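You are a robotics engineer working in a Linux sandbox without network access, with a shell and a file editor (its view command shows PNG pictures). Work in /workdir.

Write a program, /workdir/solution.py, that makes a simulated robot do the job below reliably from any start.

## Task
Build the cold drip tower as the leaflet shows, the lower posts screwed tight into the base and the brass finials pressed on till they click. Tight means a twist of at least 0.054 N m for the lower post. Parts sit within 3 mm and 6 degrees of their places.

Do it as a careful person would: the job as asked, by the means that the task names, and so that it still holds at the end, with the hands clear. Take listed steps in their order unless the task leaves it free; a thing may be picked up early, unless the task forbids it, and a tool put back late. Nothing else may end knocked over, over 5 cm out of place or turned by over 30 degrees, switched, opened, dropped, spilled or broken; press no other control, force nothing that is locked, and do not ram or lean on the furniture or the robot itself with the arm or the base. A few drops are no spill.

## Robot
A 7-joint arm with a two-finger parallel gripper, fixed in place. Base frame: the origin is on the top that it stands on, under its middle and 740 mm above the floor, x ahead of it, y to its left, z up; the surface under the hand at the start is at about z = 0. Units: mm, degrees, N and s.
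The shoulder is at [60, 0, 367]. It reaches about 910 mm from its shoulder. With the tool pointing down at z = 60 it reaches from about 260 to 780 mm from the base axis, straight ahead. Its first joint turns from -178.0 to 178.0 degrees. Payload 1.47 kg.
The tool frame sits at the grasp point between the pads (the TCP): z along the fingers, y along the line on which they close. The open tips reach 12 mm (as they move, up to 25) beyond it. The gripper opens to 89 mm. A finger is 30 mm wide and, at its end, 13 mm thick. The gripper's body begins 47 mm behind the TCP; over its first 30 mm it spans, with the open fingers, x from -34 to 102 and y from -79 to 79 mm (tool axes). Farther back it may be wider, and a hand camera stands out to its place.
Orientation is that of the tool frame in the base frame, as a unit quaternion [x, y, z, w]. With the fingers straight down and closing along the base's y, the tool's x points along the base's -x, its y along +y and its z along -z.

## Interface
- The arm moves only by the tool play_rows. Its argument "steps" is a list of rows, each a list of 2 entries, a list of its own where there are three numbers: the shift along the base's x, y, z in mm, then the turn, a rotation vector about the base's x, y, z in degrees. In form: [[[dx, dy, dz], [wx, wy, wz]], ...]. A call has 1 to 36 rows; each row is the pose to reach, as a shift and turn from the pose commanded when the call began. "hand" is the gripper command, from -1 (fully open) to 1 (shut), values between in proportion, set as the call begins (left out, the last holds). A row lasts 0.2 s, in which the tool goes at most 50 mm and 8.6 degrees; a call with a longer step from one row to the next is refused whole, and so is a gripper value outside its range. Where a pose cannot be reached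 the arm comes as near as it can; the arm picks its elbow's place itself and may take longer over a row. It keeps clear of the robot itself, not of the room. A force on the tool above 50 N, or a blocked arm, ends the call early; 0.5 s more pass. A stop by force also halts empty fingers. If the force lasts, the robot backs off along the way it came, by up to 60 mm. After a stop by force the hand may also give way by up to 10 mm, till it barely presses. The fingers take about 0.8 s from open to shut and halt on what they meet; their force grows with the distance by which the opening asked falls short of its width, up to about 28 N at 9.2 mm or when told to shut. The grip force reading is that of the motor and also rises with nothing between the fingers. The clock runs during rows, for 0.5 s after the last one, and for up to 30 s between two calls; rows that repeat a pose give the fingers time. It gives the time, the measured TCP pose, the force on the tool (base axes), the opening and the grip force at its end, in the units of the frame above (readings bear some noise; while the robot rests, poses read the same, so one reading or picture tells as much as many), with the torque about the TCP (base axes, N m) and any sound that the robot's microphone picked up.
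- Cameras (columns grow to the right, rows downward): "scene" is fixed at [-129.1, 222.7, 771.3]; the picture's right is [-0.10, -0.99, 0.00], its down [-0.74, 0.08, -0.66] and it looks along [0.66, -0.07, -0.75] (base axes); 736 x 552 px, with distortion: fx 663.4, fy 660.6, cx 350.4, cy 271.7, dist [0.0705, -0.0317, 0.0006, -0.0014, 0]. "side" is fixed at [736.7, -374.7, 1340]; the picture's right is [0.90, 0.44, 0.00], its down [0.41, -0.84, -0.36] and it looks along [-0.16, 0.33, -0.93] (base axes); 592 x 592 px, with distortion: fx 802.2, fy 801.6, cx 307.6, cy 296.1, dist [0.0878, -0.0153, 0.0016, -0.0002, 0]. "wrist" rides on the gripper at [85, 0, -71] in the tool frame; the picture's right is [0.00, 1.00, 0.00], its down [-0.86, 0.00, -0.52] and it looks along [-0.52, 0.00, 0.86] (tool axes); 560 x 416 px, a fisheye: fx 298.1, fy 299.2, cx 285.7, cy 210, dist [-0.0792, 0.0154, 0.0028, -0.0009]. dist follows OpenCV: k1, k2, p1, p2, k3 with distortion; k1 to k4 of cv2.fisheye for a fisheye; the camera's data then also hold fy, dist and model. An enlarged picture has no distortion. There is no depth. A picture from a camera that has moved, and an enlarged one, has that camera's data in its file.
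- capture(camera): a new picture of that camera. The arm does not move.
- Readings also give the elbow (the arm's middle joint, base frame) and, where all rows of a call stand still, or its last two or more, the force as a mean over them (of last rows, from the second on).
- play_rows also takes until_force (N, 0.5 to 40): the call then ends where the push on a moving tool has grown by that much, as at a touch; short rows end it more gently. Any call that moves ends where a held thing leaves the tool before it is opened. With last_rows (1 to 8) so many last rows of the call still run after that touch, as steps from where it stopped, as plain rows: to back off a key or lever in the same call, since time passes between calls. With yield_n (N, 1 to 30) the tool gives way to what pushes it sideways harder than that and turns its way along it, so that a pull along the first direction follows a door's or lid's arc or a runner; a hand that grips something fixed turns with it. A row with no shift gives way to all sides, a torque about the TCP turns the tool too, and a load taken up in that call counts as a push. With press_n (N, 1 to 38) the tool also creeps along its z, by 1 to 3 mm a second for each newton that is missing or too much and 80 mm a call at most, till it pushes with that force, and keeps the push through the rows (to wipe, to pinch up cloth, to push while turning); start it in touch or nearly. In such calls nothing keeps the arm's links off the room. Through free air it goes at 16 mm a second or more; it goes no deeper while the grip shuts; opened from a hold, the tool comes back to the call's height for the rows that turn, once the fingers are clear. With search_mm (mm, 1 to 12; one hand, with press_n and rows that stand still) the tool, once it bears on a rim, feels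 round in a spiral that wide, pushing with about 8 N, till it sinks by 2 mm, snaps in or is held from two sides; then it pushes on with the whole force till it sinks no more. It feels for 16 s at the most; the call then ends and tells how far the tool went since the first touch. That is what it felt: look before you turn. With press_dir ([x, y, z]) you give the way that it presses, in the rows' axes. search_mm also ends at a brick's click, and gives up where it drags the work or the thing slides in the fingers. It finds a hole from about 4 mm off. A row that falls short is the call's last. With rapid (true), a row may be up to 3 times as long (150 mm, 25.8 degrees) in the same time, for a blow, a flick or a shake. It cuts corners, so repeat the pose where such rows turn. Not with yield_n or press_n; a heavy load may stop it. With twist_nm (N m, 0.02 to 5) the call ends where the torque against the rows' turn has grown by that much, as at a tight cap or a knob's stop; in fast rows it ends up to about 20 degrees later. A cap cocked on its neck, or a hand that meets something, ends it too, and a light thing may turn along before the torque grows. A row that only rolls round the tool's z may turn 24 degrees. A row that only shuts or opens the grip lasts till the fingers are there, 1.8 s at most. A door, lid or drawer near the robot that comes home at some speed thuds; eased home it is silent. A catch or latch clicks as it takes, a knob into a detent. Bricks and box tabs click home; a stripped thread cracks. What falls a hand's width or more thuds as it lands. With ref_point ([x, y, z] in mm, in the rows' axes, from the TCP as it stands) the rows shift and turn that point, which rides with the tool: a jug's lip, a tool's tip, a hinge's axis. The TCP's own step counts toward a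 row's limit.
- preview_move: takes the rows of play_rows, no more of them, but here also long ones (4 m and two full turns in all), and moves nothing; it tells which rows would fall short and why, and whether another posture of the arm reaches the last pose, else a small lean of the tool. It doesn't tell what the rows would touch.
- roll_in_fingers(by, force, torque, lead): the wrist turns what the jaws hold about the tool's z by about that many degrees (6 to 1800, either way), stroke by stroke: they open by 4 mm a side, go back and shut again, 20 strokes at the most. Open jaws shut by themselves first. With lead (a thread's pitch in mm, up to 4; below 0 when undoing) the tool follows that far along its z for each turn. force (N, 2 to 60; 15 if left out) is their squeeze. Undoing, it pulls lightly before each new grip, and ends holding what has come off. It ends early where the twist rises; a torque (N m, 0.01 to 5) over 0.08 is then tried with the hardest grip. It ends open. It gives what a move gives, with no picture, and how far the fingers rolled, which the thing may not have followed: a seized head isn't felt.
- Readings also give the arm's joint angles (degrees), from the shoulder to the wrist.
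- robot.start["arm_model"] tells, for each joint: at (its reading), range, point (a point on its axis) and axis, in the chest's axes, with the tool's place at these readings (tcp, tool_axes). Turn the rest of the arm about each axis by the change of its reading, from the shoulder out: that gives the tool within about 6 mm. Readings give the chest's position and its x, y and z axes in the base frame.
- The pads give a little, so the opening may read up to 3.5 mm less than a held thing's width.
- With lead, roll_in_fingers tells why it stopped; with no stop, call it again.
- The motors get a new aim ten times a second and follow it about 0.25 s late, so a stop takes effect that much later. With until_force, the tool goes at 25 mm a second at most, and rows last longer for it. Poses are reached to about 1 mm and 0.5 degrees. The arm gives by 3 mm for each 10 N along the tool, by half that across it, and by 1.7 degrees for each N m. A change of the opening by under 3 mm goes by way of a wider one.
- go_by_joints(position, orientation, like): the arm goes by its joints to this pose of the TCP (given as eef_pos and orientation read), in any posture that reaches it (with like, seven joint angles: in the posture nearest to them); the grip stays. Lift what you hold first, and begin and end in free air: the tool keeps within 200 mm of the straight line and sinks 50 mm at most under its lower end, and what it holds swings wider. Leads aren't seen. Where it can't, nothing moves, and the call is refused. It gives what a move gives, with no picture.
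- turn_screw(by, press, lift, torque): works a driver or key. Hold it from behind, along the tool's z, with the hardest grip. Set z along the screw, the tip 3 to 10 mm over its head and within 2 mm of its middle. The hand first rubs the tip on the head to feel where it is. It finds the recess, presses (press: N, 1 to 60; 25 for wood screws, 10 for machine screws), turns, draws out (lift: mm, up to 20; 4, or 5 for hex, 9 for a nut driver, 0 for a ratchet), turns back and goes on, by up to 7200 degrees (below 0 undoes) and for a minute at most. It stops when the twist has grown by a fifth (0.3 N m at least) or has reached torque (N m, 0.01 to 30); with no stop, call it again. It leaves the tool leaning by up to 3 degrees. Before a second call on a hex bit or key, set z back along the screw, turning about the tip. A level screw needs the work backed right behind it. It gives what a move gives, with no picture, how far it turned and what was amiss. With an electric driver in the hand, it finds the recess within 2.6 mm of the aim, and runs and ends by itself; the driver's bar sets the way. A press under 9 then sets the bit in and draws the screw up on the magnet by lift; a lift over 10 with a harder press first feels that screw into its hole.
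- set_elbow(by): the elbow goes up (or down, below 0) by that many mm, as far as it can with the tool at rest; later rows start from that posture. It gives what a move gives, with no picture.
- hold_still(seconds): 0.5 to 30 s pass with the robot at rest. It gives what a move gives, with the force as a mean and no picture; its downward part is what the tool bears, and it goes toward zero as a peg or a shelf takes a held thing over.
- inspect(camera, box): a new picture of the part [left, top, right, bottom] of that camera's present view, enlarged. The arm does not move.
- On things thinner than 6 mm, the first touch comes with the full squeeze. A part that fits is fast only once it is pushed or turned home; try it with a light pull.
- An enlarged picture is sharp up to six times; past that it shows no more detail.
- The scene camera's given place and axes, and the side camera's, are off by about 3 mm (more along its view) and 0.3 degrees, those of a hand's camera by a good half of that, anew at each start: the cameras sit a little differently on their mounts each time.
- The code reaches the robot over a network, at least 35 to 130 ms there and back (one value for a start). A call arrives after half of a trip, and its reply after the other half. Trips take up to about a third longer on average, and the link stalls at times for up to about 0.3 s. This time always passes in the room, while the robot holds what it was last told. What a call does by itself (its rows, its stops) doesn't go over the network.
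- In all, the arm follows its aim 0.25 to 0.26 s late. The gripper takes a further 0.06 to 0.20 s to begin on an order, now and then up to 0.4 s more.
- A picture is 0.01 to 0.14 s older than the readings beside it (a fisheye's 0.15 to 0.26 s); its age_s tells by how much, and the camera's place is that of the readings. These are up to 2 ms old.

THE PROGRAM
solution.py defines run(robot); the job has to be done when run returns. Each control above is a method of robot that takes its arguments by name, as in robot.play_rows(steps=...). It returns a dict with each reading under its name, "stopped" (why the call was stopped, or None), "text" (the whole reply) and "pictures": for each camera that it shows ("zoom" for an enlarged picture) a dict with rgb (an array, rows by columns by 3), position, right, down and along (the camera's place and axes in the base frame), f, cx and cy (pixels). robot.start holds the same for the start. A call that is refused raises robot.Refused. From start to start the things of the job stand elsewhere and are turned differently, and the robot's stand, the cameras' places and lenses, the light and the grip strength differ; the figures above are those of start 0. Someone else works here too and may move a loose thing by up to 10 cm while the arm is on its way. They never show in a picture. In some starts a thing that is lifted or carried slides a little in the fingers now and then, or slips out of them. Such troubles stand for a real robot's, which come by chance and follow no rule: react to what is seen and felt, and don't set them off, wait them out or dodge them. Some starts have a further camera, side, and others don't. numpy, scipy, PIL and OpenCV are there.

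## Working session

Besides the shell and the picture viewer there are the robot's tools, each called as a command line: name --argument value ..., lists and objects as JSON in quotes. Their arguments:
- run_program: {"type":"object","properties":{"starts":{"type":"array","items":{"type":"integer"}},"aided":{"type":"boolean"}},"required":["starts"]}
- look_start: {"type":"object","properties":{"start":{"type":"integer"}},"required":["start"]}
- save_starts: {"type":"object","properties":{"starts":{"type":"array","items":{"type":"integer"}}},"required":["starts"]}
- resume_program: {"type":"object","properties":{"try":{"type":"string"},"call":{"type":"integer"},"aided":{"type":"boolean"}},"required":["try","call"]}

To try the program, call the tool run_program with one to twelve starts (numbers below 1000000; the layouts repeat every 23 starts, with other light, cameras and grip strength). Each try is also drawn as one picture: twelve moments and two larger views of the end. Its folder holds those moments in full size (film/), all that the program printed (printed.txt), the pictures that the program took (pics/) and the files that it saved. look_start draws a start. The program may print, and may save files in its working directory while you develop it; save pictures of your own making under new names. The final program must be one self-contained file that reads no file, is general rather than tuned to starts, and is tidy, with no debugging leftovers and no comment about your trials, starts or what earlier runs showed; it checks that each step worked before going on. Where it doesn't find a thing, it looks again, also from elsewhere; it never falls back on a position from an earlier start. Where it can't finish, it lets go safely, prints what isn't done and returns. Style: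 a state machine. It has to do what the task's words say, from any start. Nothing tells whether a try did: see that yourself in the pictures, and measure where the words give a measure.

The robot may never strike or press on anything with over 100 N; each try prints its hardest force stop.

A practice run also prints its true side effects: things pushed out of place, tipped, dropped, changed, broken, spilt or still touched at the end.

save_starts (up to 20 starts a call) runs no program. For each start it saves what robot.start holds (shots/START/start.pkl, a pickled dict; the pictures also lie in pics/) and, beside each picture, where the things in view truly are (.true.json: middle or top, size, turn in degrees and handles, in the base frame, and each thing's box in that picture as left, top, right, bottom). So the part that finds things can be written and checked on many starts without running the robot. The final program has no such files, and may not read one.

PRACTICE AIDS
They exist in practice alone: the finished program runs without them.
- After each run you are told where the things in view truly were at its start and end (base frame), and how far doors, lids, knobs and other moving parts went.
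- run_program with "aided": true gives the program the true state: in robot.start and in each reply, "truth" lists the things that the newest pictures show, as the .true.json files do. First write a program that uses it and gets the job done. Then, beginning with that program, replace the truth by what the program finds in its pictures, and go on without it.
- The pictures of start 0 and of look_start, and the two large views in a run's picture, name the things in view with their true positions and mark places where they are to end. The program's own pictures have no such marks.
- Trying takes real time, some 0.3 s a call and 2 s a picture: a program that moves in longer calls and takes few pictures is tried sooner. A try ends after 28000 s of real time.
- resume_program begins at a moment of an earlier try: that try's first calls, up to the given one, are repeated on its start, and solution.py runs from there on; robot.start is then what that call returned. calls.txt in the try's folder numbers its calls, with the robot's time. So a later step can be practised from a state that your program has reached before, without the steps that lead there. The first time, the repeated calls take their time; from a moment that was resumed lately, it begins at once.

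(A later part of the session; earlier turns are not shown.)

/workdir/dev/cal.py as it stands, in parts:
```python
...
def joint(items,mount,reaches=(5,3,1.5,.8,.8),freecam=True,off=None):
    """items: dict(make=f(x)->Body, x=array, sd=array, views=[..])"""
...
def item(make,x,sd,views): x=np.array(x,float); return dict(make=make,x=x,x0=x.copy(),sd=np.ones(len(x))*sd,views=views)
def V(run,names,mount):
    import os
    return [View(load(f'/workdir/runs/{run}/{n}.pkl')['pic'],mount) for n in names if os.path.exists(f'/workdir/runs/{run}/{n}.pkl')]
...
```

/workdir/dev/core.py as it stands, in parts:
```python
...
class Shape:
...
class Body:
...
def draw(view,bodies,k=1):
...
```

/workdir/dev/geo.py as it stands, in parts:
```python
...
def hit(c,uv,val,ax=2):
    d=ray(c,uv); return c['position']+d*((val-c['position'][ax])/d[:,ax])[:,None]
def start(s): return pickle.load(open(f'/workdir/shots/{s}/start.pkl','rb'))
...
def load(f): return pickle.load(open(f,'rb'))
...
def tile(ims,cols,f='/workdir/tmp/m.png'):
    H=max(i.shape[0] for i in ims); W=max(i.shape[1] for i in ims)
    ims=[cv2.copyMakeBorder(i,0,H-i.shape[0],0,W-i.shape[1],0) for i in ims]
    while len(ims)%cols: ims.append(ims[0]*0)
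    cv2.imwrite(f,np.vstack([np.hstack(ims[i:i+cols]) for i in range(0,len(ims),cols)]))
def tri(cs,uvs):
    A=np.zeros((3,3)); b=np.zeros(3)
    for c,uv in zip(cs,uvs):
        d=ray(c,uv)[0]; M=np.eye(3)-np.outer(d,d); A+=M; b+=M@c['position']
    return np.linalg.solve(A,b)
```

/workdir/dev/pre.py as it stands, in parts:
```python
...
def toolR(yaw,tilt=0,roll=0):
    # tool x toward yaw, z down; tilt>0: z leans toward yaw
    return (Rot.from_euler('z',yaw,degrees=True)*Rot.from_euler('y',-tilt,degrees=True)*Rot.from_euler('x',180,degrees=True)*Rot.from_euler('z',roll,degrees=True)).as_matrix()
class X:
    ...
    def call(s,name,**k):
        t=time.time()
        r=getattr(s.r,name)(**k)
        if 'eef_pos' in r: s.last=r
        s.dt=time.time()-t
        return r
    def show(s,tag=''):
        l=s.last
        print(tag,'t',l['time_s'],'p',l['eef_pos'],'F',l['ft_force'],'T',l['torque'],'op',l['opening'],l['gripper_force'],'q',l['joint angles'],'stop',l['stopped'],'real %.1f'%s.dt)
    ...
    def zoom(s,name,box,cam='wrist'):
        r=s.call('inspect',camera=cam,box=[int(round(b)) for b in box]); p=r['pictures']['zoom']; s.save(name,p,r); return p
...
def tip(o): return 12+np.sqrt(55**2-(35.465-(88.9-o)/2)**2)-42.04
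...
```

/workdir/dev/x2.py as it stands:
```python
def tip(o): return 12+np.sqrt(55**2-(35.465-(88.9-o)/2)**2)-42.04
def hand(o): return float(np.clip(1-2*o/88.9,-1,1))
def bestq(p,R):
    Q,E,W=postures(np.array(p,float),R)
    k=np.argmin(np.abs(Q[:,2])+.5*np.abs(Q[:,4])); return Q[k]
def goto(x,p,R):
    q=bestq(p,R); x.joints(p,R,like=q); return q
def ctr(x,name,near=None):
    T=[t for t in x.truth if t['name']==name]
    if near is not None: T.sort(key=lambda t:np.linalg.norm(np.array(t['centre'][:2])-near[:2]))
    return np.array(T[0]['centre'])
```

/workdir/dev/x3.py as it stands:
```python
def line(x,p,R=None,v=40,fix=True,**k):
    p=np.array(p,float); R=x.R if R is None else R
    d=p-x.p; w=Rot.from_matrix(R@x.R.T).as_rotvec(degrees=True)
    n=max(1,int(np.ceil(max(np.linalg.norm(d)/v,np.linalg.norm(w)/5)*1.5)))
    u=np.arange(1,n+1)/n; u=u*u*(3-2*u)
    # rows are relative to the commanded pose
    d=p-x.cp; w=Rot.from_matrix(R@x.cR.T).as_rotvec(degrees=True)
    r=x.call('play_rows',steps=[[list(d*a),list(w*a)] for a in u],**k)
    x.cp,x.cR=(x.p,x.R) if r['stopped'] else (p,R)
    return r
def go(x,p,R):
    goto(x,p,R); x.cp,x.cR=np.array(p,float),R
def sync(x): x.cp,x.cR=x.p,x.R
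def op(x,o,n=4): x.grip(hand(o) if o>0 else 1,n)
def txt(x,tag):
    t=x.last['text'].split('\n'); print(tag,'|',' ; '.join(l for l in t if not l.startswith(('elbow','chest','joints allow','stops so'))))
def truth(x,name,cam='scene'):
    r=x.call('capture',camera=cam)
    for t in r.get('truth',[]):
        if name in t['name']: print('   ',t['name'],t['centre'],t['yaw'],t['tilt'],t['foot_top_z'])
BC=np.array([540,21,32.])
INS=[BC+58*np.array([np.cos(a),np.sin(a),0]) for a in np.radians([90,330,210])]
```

View /workdir/tmp/m.png

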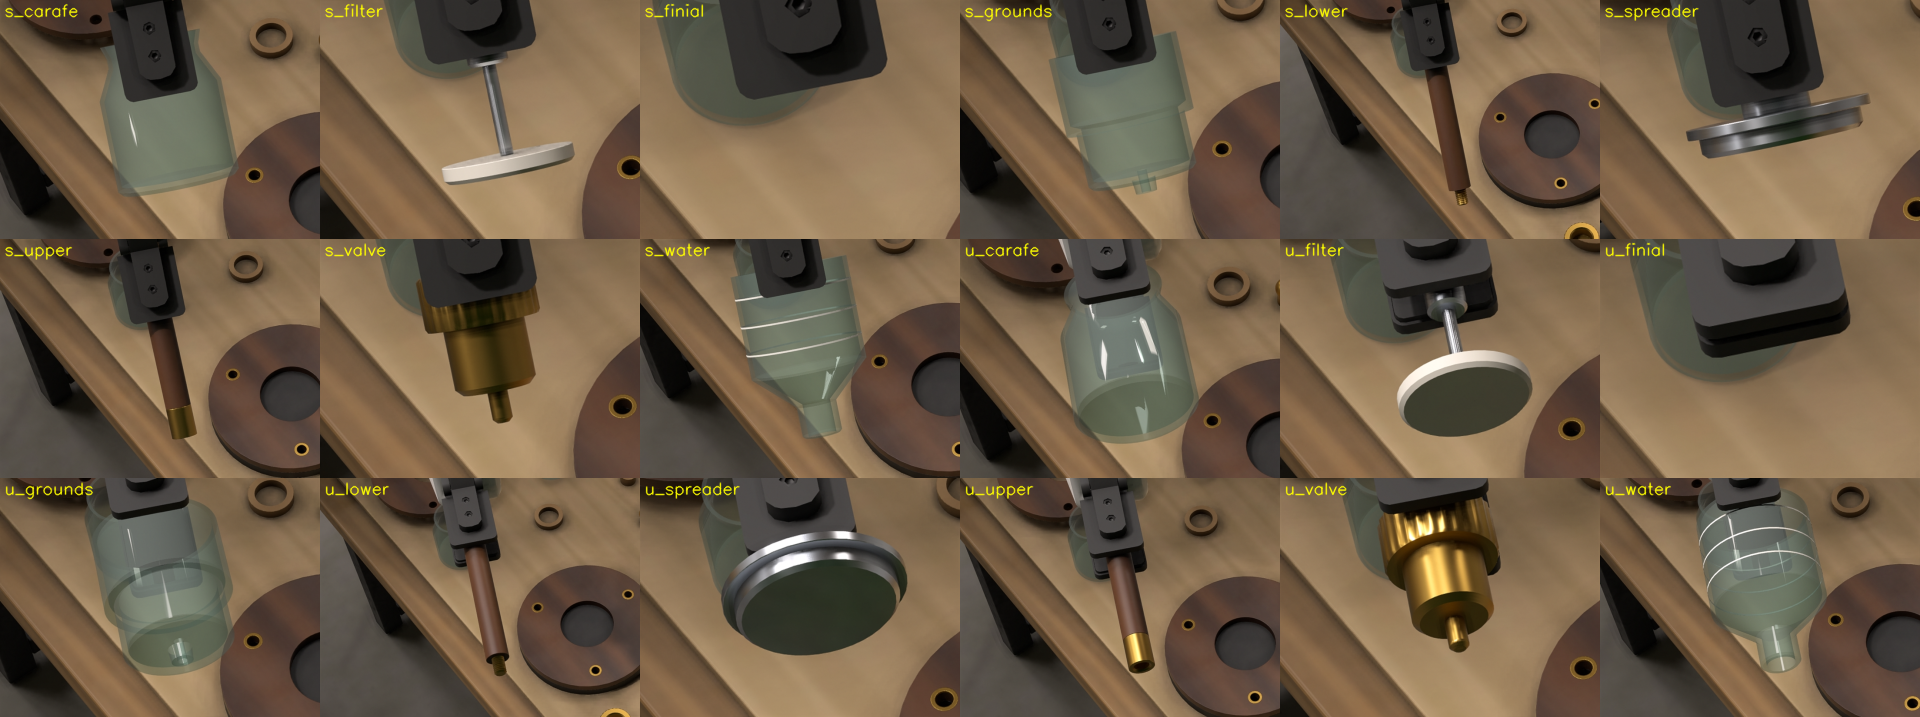

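```bash
cd /workdir; cat > tmp/c2.py <<'E'
import sys; sys.path.insert(0,'/workdir/dev')
from cal import *
m=np.load('/workdir/tmp/m21.npy'); run='010_start21'
def fit(name,pos,f,x0,sd=1.5,pre=None):
    vs=V(run,['c_%s%d'%(pre or name,i) for i in range(3)],m); x=np.array(x0,float); pos=np.array(pos,float)
    for v in vs: v.mount=m.copy()
    i=item(lambda y:Body(f(x),pos+y),np.zeros(3),[2,2,.3],vs); joint([i],m.copy(),(3,2,1),False); pos=pos+i['x']
    for rep in range(3):
        for v in vs:
            i=item(lambda y:Body(f(x),pos+y),np.zeros(3),.5,[v]); joint([i],m.copy(),(1.5,.8,.4),False); v.C0=v.C0-i['x']
        i=item(lambda y:Body(f(y),pos),x,sd,vs); i['x0']=np.array(x0,float); s=joint([i],m.copy(),(1,.6,.4),False); x=i['x']
    print(name,pos,s,x)
    return [draw(v,[Body(f(x),pos)]) for v in (vs[0],vs[-1])]
F=dict(
carafe=((361,-22,12),lambda x:Shape([(0,0),(x[0],0),(28,x[1]),(28,x[2]),(x[3],x[4]),(x[3],x[5]),(x[6],68),(x[7],68),(x[3]-2,x[5]),(x[3]-2,x[4]),(26,x[2]),(26,x[8]),(0,x[8])],True),[26,2,44,21,58,62,23,21,3]),
grounds=((330,132,12),lambda x:Shape([(2,0),(x[0],0),(x[0],x[1]),(x[2]-1.5,x[1]),(x[2],x[1]+1.5),(x[2],x[3]),(27,x[3]),(27,63),(x[4],63),(x[4],x[5]),(x[6],x[5]),(x[6],x[7]),(2,x[7]),(2,0)],True),[4.5,5.5,23,29.5,24.5,32.5,20.5,8.5]),
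water=((638,287,0),lambda x:Shape([(7,0),(x[0],0),(x[0],x[1]),(29,x[2]),(29,86),(x[3],86),(x[3],x[2]+1),(7,x[1]+1),(7,0)],True,[(0,0,h,29) for h in x[4:]]),[10,16.5,34,26.5,46,60,74]),
filter=((218,235,12),lambda x:Shape([(0,0),(18.3,0),(19.5,1.2),(19.5,x[0]),(x[1],x[0]),(x[1],x[2]),(x[3]-1,x[2]),(x[3],x[2]+1),(x[3],44-x[4]),(x[3]-x[4],44),(0,44)]),[5,2,33,6,1.5]),
spreader=((310,241,12),lambda x:Shape([(0,0),(22.5,0),(24,1.5),(24,6),(27,6),(27,x[0]),(x[1],x[0]),(x[1],21),(x[2],21),(x[2],x[3]),(0,x[3])]),[9,10,7,10]),
valve=((659,-38,12),lambda x:Shape([(0,0),(2,0),(3,1),(3,10),(x[0]-2,10),(x[0],12),(x[0],x[1]),(17,x[1]),(17,46-x[2]),(x[6],46),(x[3],46),(x[4],45),(x[4],x[5]),(0,x[5])]),[12,30,1,11.7,10.5,30,16]),
lid=((865,184,12),lambda x:Shape([(0,0),(x[0]-1.5,0),(x[0],1.5),(x[0],x[1]),(29,x[1]),(29,x[2]-x[3]),(29-x[3],x[2]),(x[4],x[2]),(x[4],29-x[5]),(x[4]-x[5],29),(0,29)]),[26,7,14,2,8,2]),
finial=((766,108,12),lambda x:Shape([(0,0),(x[0],0),(x[0],x[1]),(x[2],x[3]),(x[4],x[5]),(x[6],x[7]),(x[8],x[9]),(x[10],x[11]),(0,24)]),[7.5,10,8.5,12.5,9,15,8.3,18.5,6.4,21.4,3.4,23.3]),
lower=((505,193,14),lambda x:Shape([(0,0),(4,0),(4,11),(7.5,11),(7.5,x[0]),(x[1],x[0]),(x[1],123-x[2]),(x[1]-x[2],123),(0,123)]),[101,4,1.5]),
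upper=((675,193,12),lambda x:Shape([(0,0),(7.5,0),(7.5,x[0]),(x[1],x[0]),(x[1],100-x[2]),(x[1]-x[2],100),(0,100)],rings=[(0,0,x[3],7.5)]),[80,4,1.5,18]),
ring1=((390,83,12),lambda x:Shape([(x[1],0),(x[0],0),(x[0],x[2]),(x[1],x[2]),(x[1],0)]),[13.5,9.5,8]),
ring2=((690,83,12),lambda x:Shape([(x[1],0),(x[0],0),(x[0],x[2]),(x[1],x[2]),(x[1],0)]),[13,9,12]),
ring3=((695,-28,12),lambda x:Shape([(x[1],0),(x[0],0),(x[0],x[2]),(x[1],x[2]),(x[1],0)]),[15,11,30]),
)
ims=[]
for n in sys.argv[1:]: ims+=fit(n,*F[n])
tile(ims,4)
E
python3 tmp/c2.py carafe grounds water filter spreader valve
```

```text
carafe [360.73 -21.62  12.02] [0.22 0.5  0.57] [25.99  2.04 43.88 20.92 58.28 62.12 23.04 21.03  4.12]
grounds [329.99 132.19  12.21] [0.46 0.45 0.47] [ 4.98  5.85 23.01 29.93 24.62 33.83 20.63  9.35]
water [637.66 286.83   0.26] [0.61 0.61 0.6 ] [ 9.95 16.   34.03 26.72 45.97 59.98 73.98]
filter [218.15 235.1   11.48] [0.75 0.79 0.75] [ 4.66  1.94 32.    5.99  1.46]
spreader [309.22 241.7   11.01] [0.75 0.73 0.68] [ 8.76  9.98  7.   10.19]
valve [658.68 -38.16  11.18] [0.82 0.78 0.73] [12.06 30.97  1.47 11.64 10.42 30.86 16.06]
```

View /workdir/tmp/m.png

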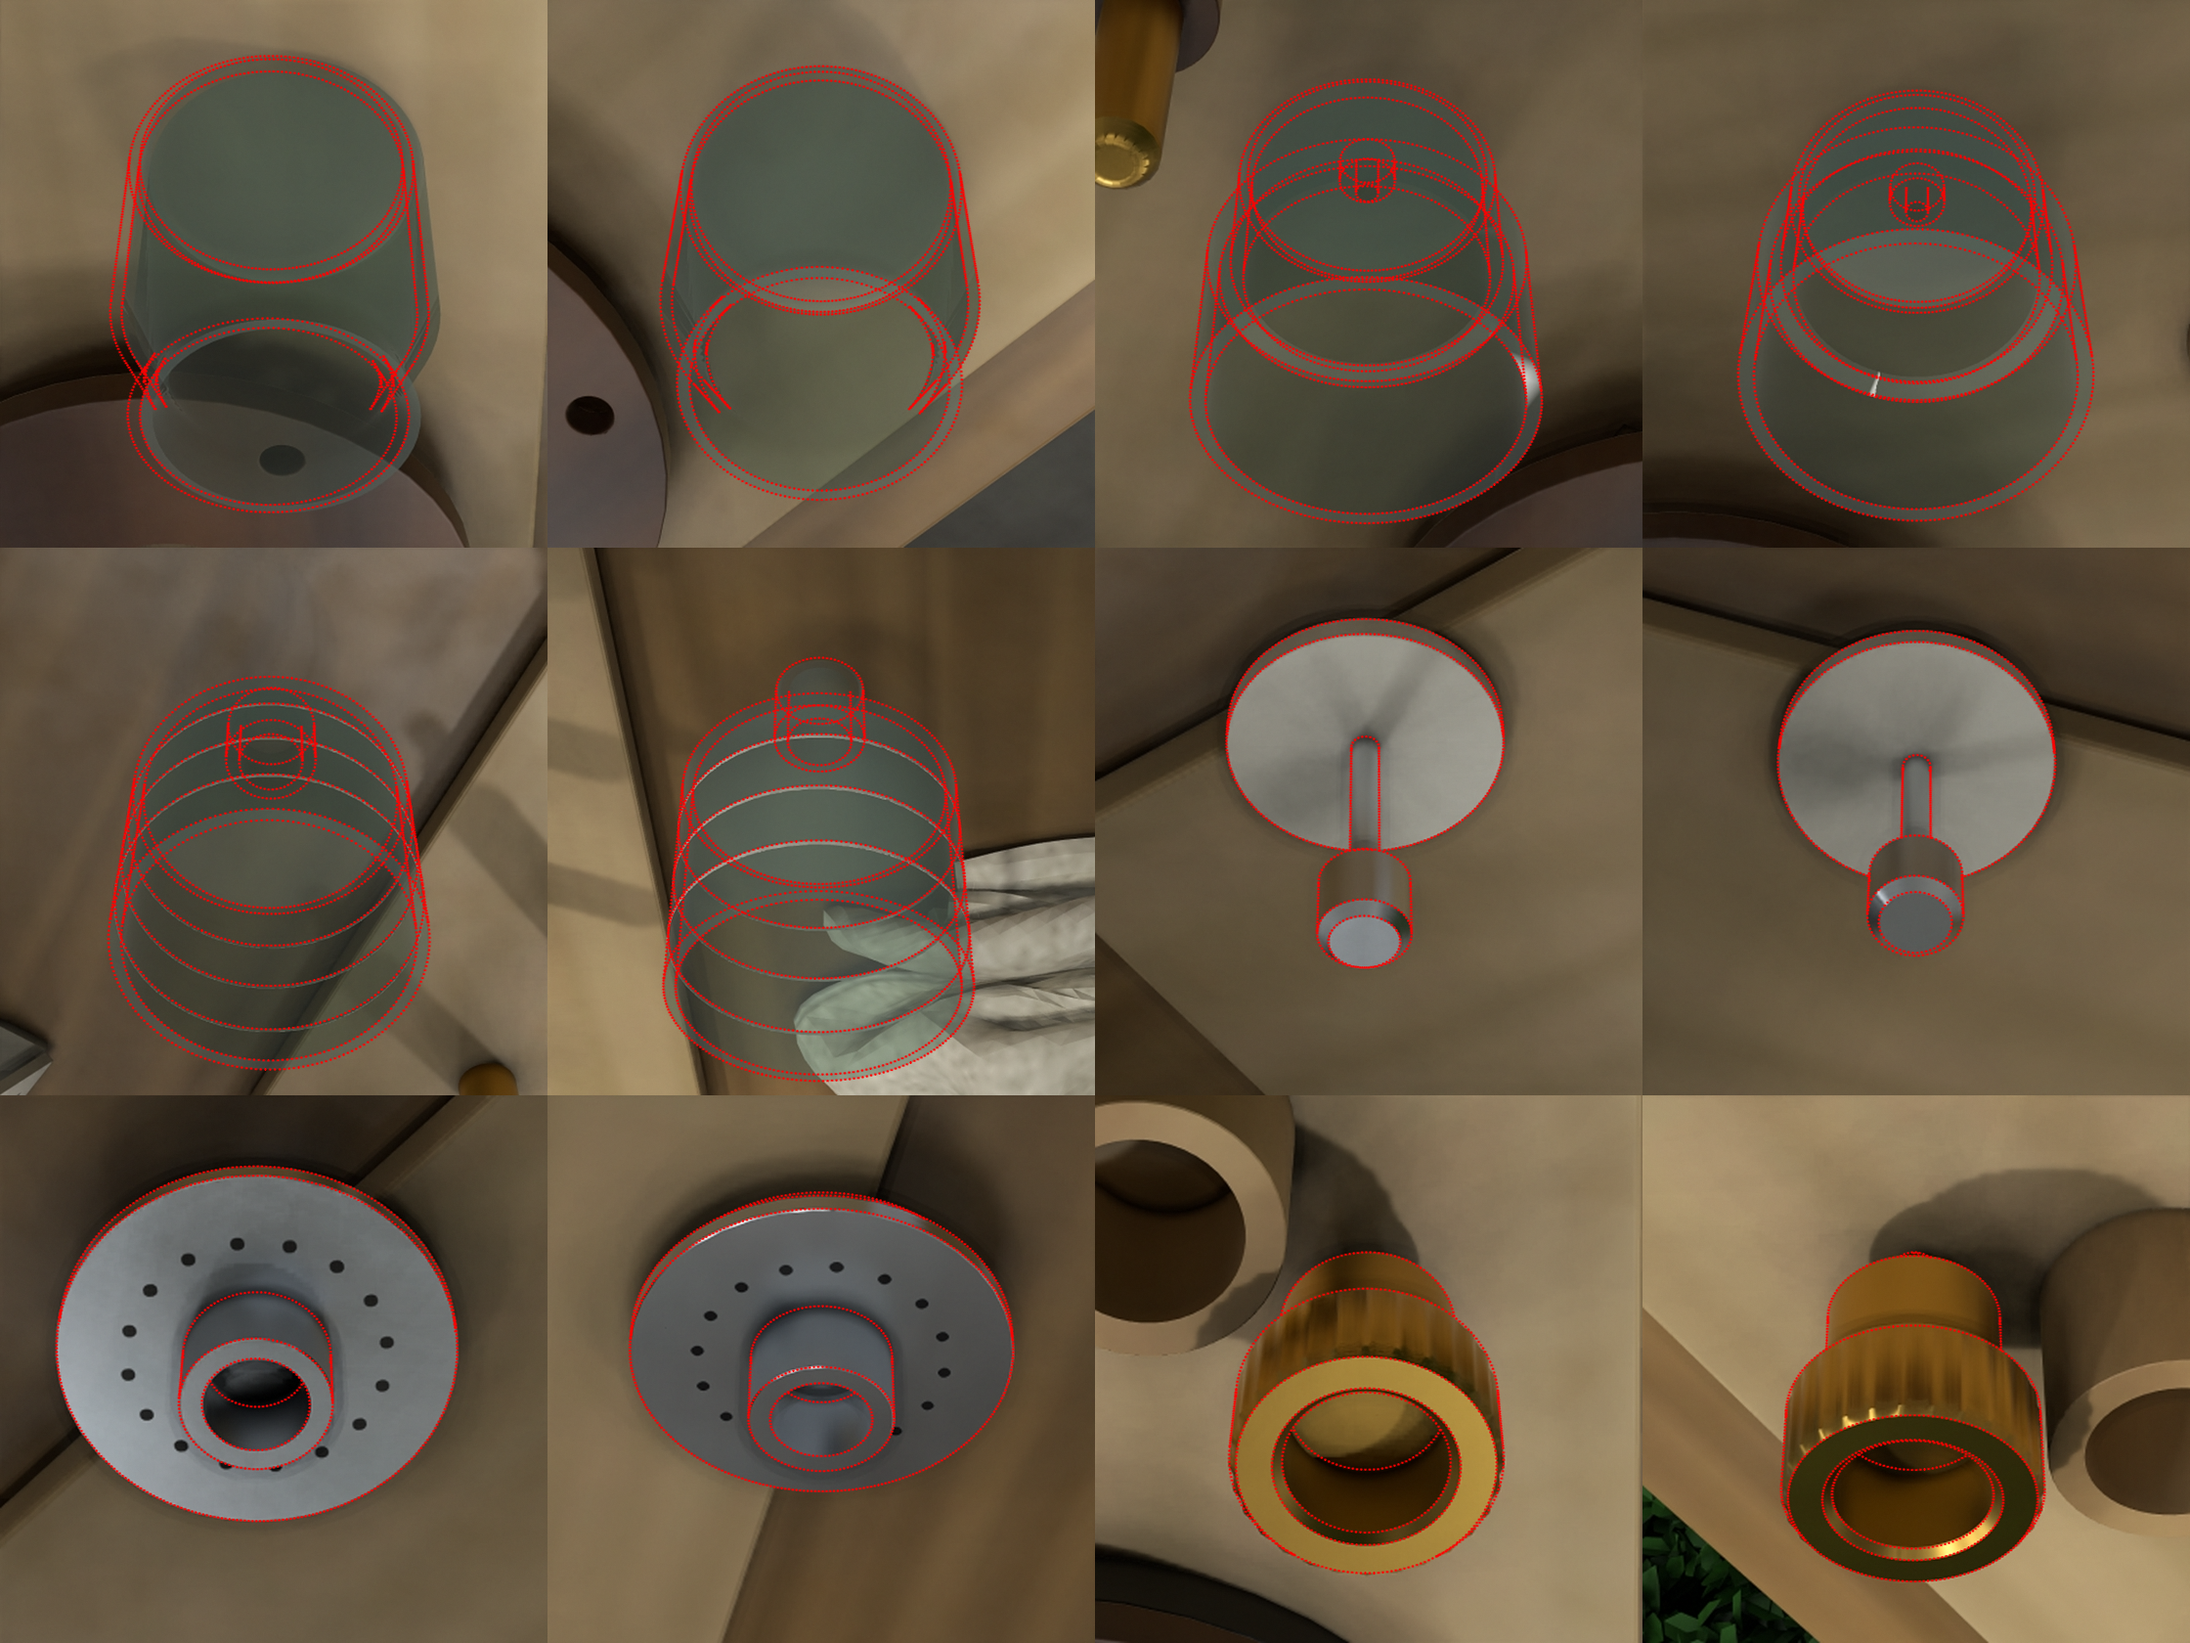

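```bash
cd /workdir; python3 tmp/c2.py ring1 ring2 ring3 lid finial lower upper; python3 -c "
import cv2; im=cv2.imread('tmp/m.png'); cv2.imwrite('tmp/m.png',cv2.resize(im[560:],None,fx=.8,fy=.8,interpolation=cv2.INTER_AREA))"
```

```text
ring1 [390.89  81.85   7.93] [0.27 0.22 0.26] [13.78  8.74  8.45]
ring2 [690.68  83.51  11.05] [0.24 0.26 0.23] [13.3   8.1  12.57]
ring3 [694.52 -27.41  11.73] [0.06 0.13 0.08] [14.96 10.43 29.93]
lid [865.09 184.32  10.34] [0.72 0.74 0.73] [26.2   7.66 13.44  1.5   7.97  1.82]
finial [764.86 108.77  11.68] [0.54 0.46 0.43] [ 7.8   9.35  8.53 12.92  8.96 18.02  8.37 18.32  8.89 18.77  3.64 23.5 ]
lower [505.58 192.87  14.03] [0.86 0.82 0.64] [99.03  3.94  1.32]
upper [674.65 192.8   10.91] [0.83 0.71] [80.    3.9   1.17 17.98]
```

View /workdir/tmp/m.png

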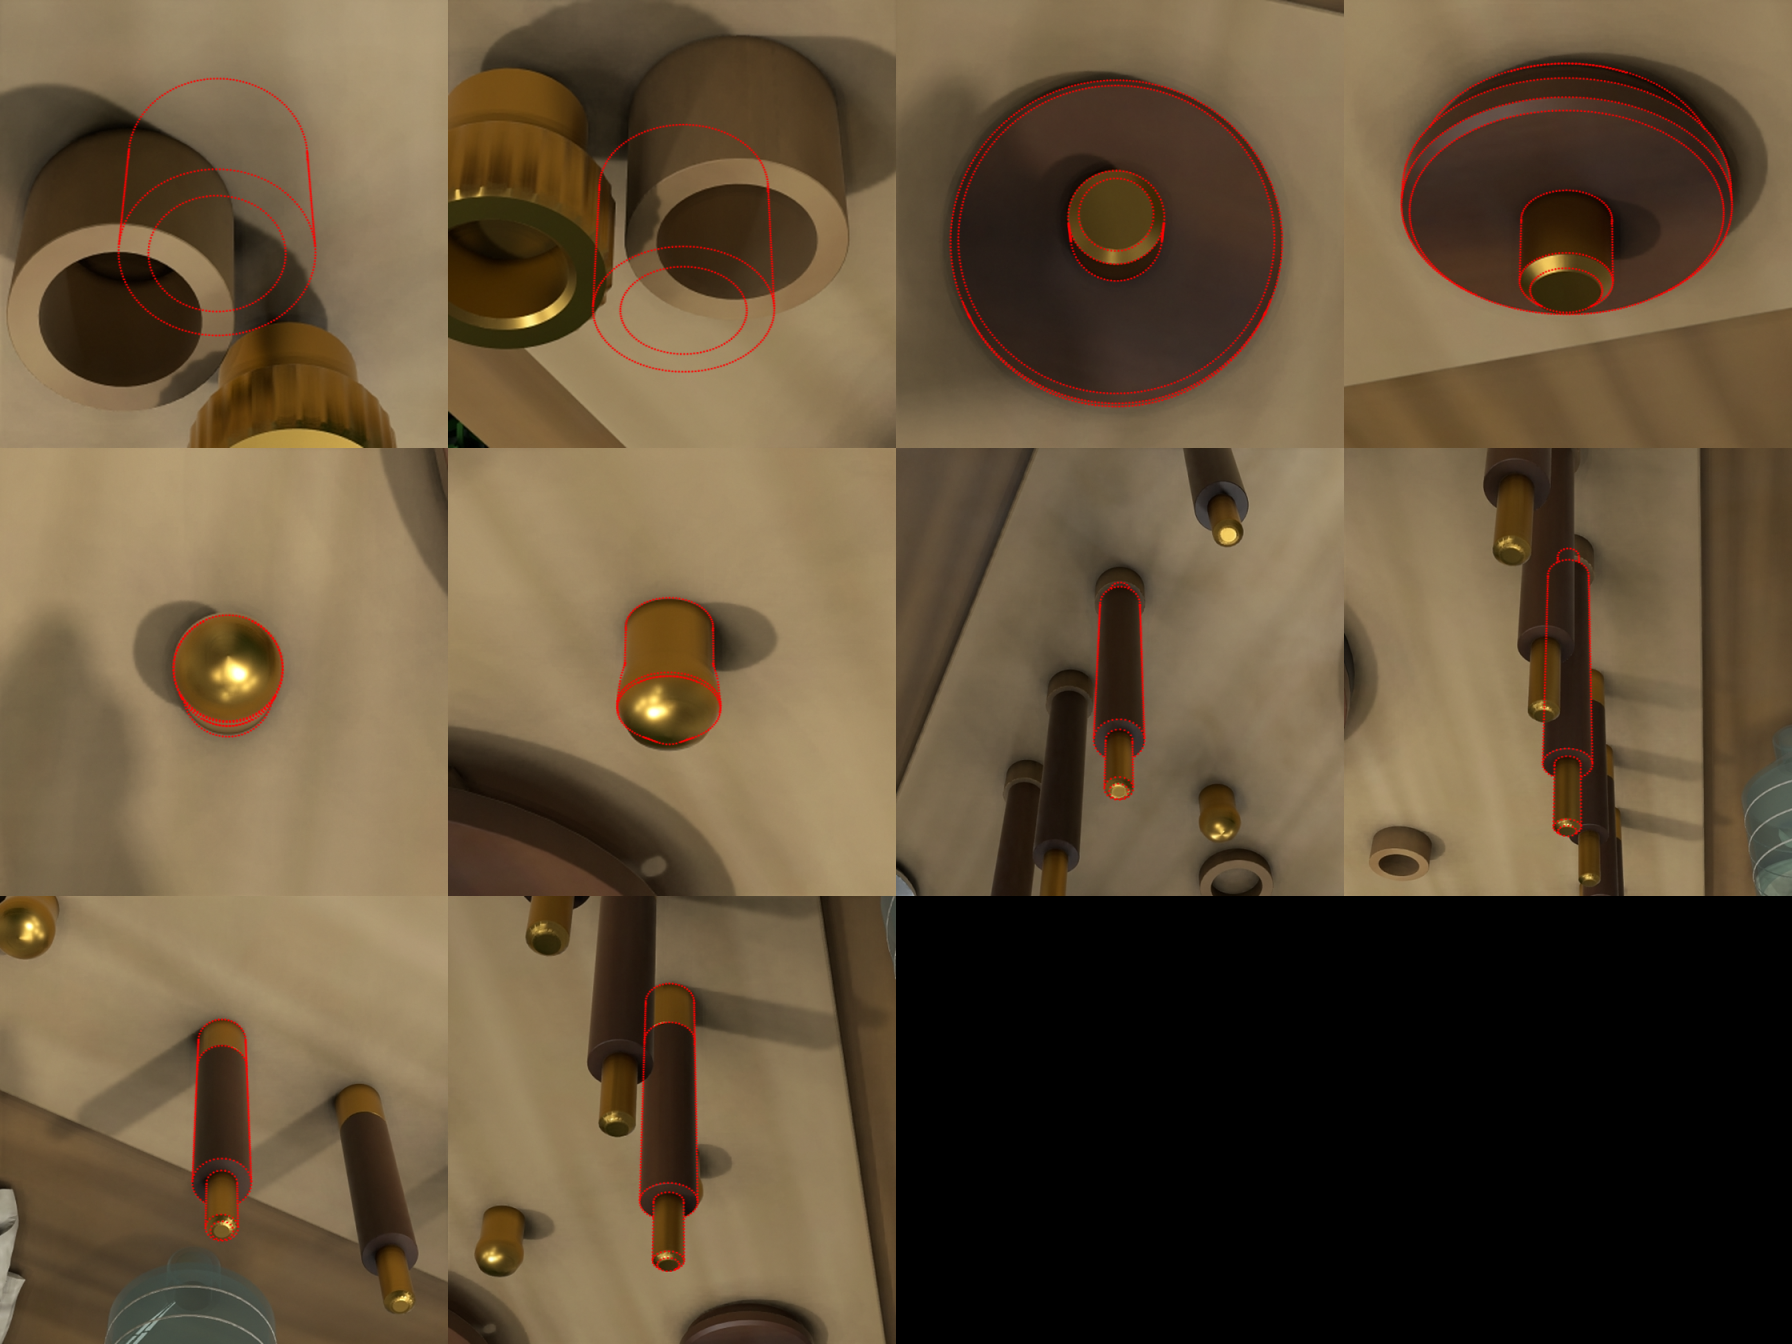

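```bash
cd /workdir; python3 - <<'E'
import re
s=open('tmp/c2.py').read()
s=re.sub(r"finial=.*\n","finial=((765,108.7,12),lambda x:Shape([(0,0),(x[0],0),(x[0],x[1])]+[(x[2]*np.cos(a),x[3]+x[4]*np.sin(a)) for a in np.radians([-15,0,20,40,60,80])]+[(0,x[3]+x[4])]),[7.7,9,9,15,9]),\n",s)
s=s.replace("ring1=((390,83,12)","ring1=((390,83,12)").replace("[13.5,9.5,8]","[14,10,6]").replace("[13,9,12]","[13,9,12]").replace("(695,-28,12)","(690,-15,12)").replace("[15,11,30]","[17,12.5,30]")
open('tmp/c2.py','w').write(s)
import sys; sys.path.insert(0,'dev')
from geo import *
for n,uv in (('ring1',[(1117-960,484-320),(1438-1280,486-320),(1758-1600,488-320)]),('ring2',[(162,820-640),(478-320,823-640),(800-640,832-640)]),('ring3',[(1046-960,867-640),(1452-1280,909-640),(1806-1600,812-640)])):
    cs=[load(f'runs/010_start21/c_{n}{i}.pkl')['pic'] for i in range(3)]; P=tri(cs,np.array(uv)*560/320); print(P, np.linalg.norm(P-cs[0]['position'])/cs[0]['f']*560/320)
E
```

```text
[389.93  83.21  19.69] 0.22965131564084285
[690.53  83.47  27.43] 0.22303431281750416
[685.   -11.63  43.02] 0.2156878119983098
```

```bash
cd /workdir; sed -i 's/\[14,10,6\]/[16.8,12,8]/; s/\[13,9,12\]/[15.2,10.4,15.4]/; s/(690,-15,12)/(685,-11.6,12)/; s/\[17,12.5,30\]/[17.4,12.5,31]/' tmp/c2.py; python3 tmp/c2.py ring1 ring2 ring3 finial;  python3 -c "
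import cv2; im=cv2.imread('tmp/m.png'); cv2.imwrite('tmp/m.png',cv2.resize(im,None,fx=.7,fy=.7,interpolation=cv2.INTER_AREA))"
```

```text
ring1 [389.75  83.26  11.65] [0.77 0.75 0.76] [16.89 11.96  8.09]
ring2 [690.2   84.16  11.73] [0.69 0.69 0.68] [15.43 10.48 15.33]
ring3 [684.71 -11.43  11.53] [0.78 0.66 0.72] [17.52 12.59 30.96]
finial [764.96 108.65  11.66] [0.78 0.74 0.74] [ 7.85 10.15  8.95 15.24  8.69]
```

View /workdir/tmp/m.png

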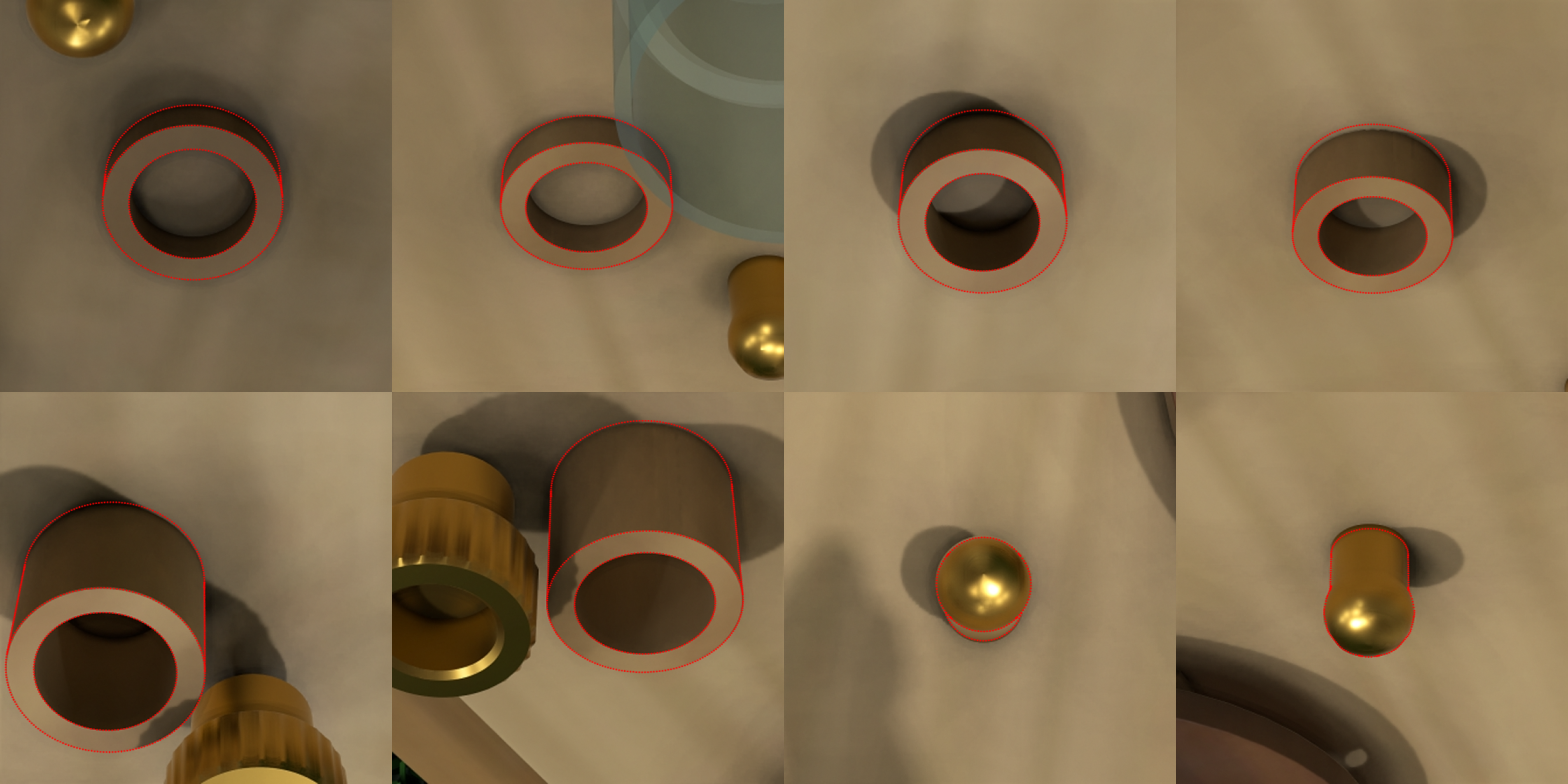

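```bash
cd /workdir; cat >> dev/x3.py <<'E'
def settle(x,p,R=None,tol=.3,n=3):
    p=np.array(p,float); R=x.cR if R is None else R; E=[]
    for i in range(n+1):
        if i==0: x.call('play_rows',steps=[[[0,0,0],[0,0,0]]]*2)
        e=p-x.p; w=Rot.from_matrix(R@x.R.T).as_rotvec(degrees=True); E.append('%.1f/%.2f'%(np.linalg.norm(e),np.linalg.norm(w)))
        if np.linalg.norm(e)<tol or i==n: break
        x.call('play_rows',steps=[[list(e),[0,0,0]]]*3)
    x.cp=p
    x.E.append(' '.join(E))
def pick(x,foot,h,w,R,hi=120,free=14):
    p=np.array(foot,float)+[0,0,h]; a=p.copy(); a[2]=max(p[2]+70,hi)
    go(x,a,R); op(x,min(88,w+free)); line(x,p+[0,0,0],v=25); settle(x,p); op(x,0)
    off=x.R.T@(np.array(foot)-x.p); off[1]=0; x.off=off; print(' grip',x.last['opening'],off)
    line(x,a,v=25)
def place(x,foot,R,up,name,w,F=5,hi=None,free=12,release=True):
    p=np.array(foot,float)-R@x.off; a=p+[0,0,up+40]
    if x.p[2]<a[2]: line(x,[*x.p[:2],a[2]])
    go(x,a,R); line(x,p+[0,0,up+3],v=25); settle(x,p+[0,0,up+3])
    line(x,p-[0,0,4],until_force=F); print(name,'down',x.p-p,x.last['ft_force'],x.last['opening'],(x.last['stopped'] or '')[:30])
    if release: op(x,w+free); line(x,x.p+[0,0,60],v=25)
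    return p
E
cat dev/xlib.py dev/kin0.py dev/x2.py <(sed -n '/^def aim/,/^def run/p' dev/e4.py | head -n -1) dev/x3.py > dev/pre.py
cat > dev/t1.py <<'E'
def run(robot):
    x=X(robot); sync(x); x.E=[]
    for px,I in ((455,INS[1]),(505,INS[2])):
        pick(x,[px,193,14],93,15,toolR(0),hi=260); place(x,I-[0,0,11],toolR(-60),11,'post',15,release=False)
        x.call('roll_in_fingers',by=1800,lead=1.25,torque=.12,force=15); print(x.last['text'].split('\n')[-3:], x.last['time_s'],x.p)
        sync(x); line(x,x.p+[0,0,80])
    # wide shelf
    R=toolR(0); c=np.array([250,11,26.]); p=c+[0,44.3,tip(53.4)+0.5]
    R=toolR(60); p=c+44.3*np.array([np.cos(np.radians(-30)),np.sin(np.radians(-30)),0])+[0,0,tip(53.4)+.5]
    line(x,[*x.p[:2],240]); go(x,p+[0,0,160],R); op(x,70); line(x,p,v=25); settle(x,p); op(x,0); x.show('wide grip')
    x.off=x.R.T@(c-x.p); line(x,p+[0,0,170],v=25); x.call('hold_still',seconds=.5); x.zoom('h_wide',[60,0,476,416]); truth(x,'wide')
    place(x,[540,21,120],R,24,'wide',53.4); truth(x,'wide')
    R=toolR(0)
    pick(x,[330,132,12],63-20+tip(54),54,R); place(x,[540,21,98],R,46,'grounds',54); truth(x,'grounds')
    pick(x,[218,235,12],44-8+tip(12),12,toolR(45)); place(x,[540,21,107.3],R,55,'filter',12,free=3.5); truth(x,'filter')
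    pick(x,[309.3,241.5,12],21-10+tip(20),20,toolR(45)); place(x,[540,21,155],R,7,'spreader',20); truth(x,'spreader')
    print(x.E)
E
cat dev/pre.py dev/t1.py > solution.py
```

```text
(no output)
```

resume_program --try "011_start21" --call 43 --aided true

```text
start 21: the program crashed; ended at 406 s after 103 calls; force stops 1, the hardest at 72 N; side effects: dt chamber is still touched; dt filter is still touched; picture: runs/013_start21/film.png
truly, at the start (base frame, mm): upper post middle [575.0, 193.0, 62.0], turned 0.0 degrees; upper post middle [625.0, 193.0, 62.0], turned 0.0 degrees; upper post middle [675.0, 193.0, 62.0], turned 0.0 degrees; wide holed shelf middle [250.0, 11.0, 30.0], turned 0.0 degrees; narrow holed shelf middle [830.0, 11.0, 30.0], turned 0.0 degrees; small glass carafe middle [361.0, -22.0, 46.0], turned 0.0 degrees; grounds glass middle [330.0, 132.0, 44.0], turned -73.0 degrees; ceramic filter middle [218.0, 235.0, 34.0], turned 120.0 degrees; drip spreader middle [310.0, 241.0, 23.0], turned 97.0 degrees; brass drip valve middle [659.0, -38.0, 35.0], turned 106.0 degrees; water glass middle [638.0, 287.0, 43.0], turned -157.0 degrees; walnut tower lid middle [865.0, 184.0, 27.0], turned -94.0 degrees; lower post middle [405.0, 193.0, 76.0], turned 0.0 degrees; brass finial middle [766.0, 108.0, 24.0], turned -70.0 degrees; lower post middle [455.0, 193.0, 76.0], turned 0.0 degrees; brass finial middle [428.0, 112.0, 24.0], turned -57.0 degrees
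truly, at the end (base frame, mm): upper post middle [575.0, 193.0, 62.0], turned 0.0 degrees; upper post middle [625.0, 193.0, 62.0], turned 0.0 degrees; upper post middle [675.0, 193.0, 62.0], turned 0.0 degrees; wide holed shelf middle [539.0, 20.0, 124.0], turned 0.0 degrees; narrow holed shelf middle [830.0, 11.0, 30.0], turned 0.0 degrees; small glass carafe middle [540.0, 21.0, 57.0], turned 0.0 degrees; grounds glass middle [322.0, 256.0, 60.0], turned -32.0 degrees; ceramic filter middle [323.0, 256.0, 60.0], turned 120.0 degrees; drip spreader middle [303.0, 240.0, 23.0], turned 102.0 degrees; brass drip valve middle [659.0, -38.0, 35.0], turned 106.0 degrees; water glass middle [638.0, 287.0, 43.0], turned -157.0 degrees; walnut tower lid middle [865.0, 184.0, 27.0], turned -94.0 degrees; lower post middle [540.0, 79.0, 83.0], turned 4.0 degrees; brass finial middle [766.0, 108.0, 24.0], turned -70.0 degrees; lower post middle [590.0, -8.0, 83.0], turned -10.0 degrees; brass finial middle [428.0, 112.0, 24.0], turned -57.0 degrees
 grip 14.8 [ 0.01  0.   93.  ]
post down [0.08 0.29 3.9 ] [-0.6, -0.8, 2.1] 14.8 stopped in row 1: the force on
['chest axes: [[1.0, 0.0, 0.0], [0.0, 1.0, 0.0], [0.0, 0.0, 1.0]]', 'fingers rolled: 1030.0', 'strokes: 7'] 222.5 [590.3  -8.1 114.8]
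 grip 14.9 [ 0.21  0.   92.8 ]
post down [ 0.04 -0.29  3.9 ] [-1.1, 0.1, 0.7] 14.9 stopped in row 1: the force on
['chest axes: [[1.0, 0.0, 0.0], [0.0, 1.0, 0.0], [0.0, 0.0, 1.0]]', 'fingers rolled: 1040.0', 'strokes: 7'] 310.2 [489.6  -8.3 113.9]
wide grip t 328.3 p [289.3, -11.4, 48.4] F [-1.0, -0.1, 0.8] T [-0.03, 0.0, -0.04] op 52.2 27.8 q [-3.8, 11.6, 2.0, 174.0, 3.5, -5.6, -65.5] stop None real 3.1
    wide holed shelf [250.0, 10.0, 200.0] 0.0 0 [196.0, 204.0]
wide down [-0.14  0.23  4.52] [-0.5, 0.5, 1.3] 52.2 stopped in row 2: the force on
    wide holed shelf [540.0, 21.0, 124.0] 0.0 0 [120.0, 128.0]
 grip 53.5 [-0.5  0.  64.7]
grounds down [-0.   0.3  0.6] [0.6, -0.1, -0.4] 53.5 stopped in row 2: the force on
    grounds glass [540.0, 21.0, 130.0] -73.0 0 [98.0, 161.0]
 grip 12.0 [ 0.48  0.   60.8 ]
filter down [ 0.08 -0.7   0.6 ] [-1.8, 0.0, 0.9] 12.0 stopped in row 3: the force on
    ceramic filter [539.0, 19.0, 191.0] 75.0 0 [169.0, 213.0]
Traceback (most recent call last):
  File "solution.py", line 181, in run
    pick(x,[309.3,241.5,12],21-10+tip(20),20,toolR(45)); place(x,[540,21,155],R,7,'spreader',20); truth(x,'spreader')
    ~~~~^^^^^^^^^^^^^^^^^^^^^^^^^^^^^^^^^^^^^^^^^^^^^^^
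  File "solution.py", line 156, in pick
    go(x,a,R); op(x,min(88,w+free)); line(x,p+[0,0,0],v=25); settle(x,p); op(x,0)
                                                             ~~~~~~^^^^^
  File "solution.py", line 151, in settle
    x.call('play_rows',steps=[[list(e),[0,0,0]]]*3)
    ~~~~~~^^^^^^^^^^^^^^^^^^^^^^^^^^^^^^^^^^^^^^^^^
  File "solution.py", line 19, in call
    r=getattr(s.r,name)(**k)
Refused: row 1 steps farther than a row can; nothing moved
```

```bash
cd /workdir; ls runs/013_start21/pics runs/013_start21/film; tail -32 runs/013_start21/calls.txt | tr '\n' ';'
```

```text
runs/013_start21/film:
00_45s.png
01_124s.png
02_136s.png
03_152s.png
04_223s.png
05_235s.png
06_310s.png
07_327s.png
08_344s.png
09_371s.png
10_391s.png
11_406s.png

runs/013_start21/pics:
112_zoom.json
112_zoom.png
113_scene.json
113_scene.png
122_scene.json
122_scene.png
143_scene.json
143_scene.png
164_scene.json
164_scene.png
114 361.9 s play_rows;115 363.0 s play_rows;116 364.2 s play_rows;117 365.3 s play_rows;118 368.2 s play_rows;119 369.8 s play_rows;120 371.1 s play_rows;121 371.2 s capture;122 373.0 s go_by_joints;123 374.9 s play_rows;124 376.5 s play_rows;125 377.4 s play_rows;126 378.6 s play_rows;127 379.7 s play_rows;128 380.9 s play_rows;129 382.6 s play_rows;130 384.3 s play_rows;131 385.9 s play_rows;132 388.4 s go_by_joints;133 390.3 s play_rows;134 391.2 s play_rows;135 392.4 s play_rows;136 393.5 s play_rows;137 394.7 s play_rows;138 397.9 s play_rows;139 399.5 s play_rows;140 400.8 s play_rows;141 400.9 s capture;142 402.3 s go_by_joints;143 404.1 s play_rows;144 405.5 s play_rows;145 406.4 s play_rows;
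```

View /workdir/runs/013_start21/film.png

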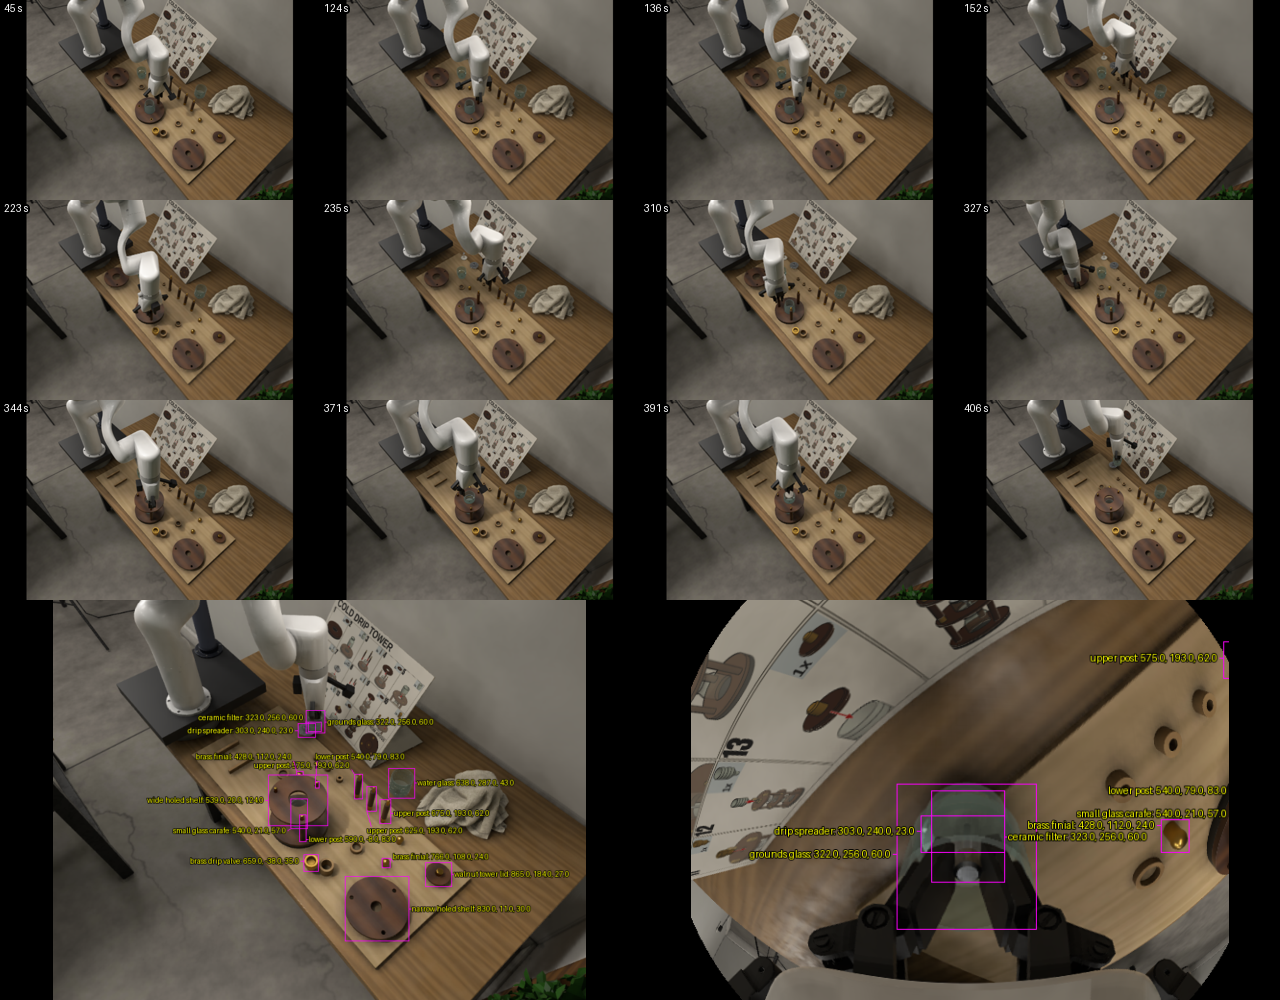

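```bash
cd /workdir; cat > dev/t1.py <<'E'
def run(robot):
    x=X(robot); sync(x); x.E=[]
    x.show('start')
    for o in (12.5,0,13.5,0):
        op(x,o); print(o,x.last['opening'],x.last['gripper_force'])
    for k in range(8):
        op(x,26); print('tipdepth %.1f'%(161-x.p[2]+tip(x.last['opening'])),x.last['opening'],x.last['gripper_force']); op(x,12.5); 
        line(x,x.cp+[0,0,2.5]); 
    truth(x,'filter'); truth(x,'grounds')
E
cat dev/pre.py dev/t1.py > solution.py
```

```text
(no output)
```

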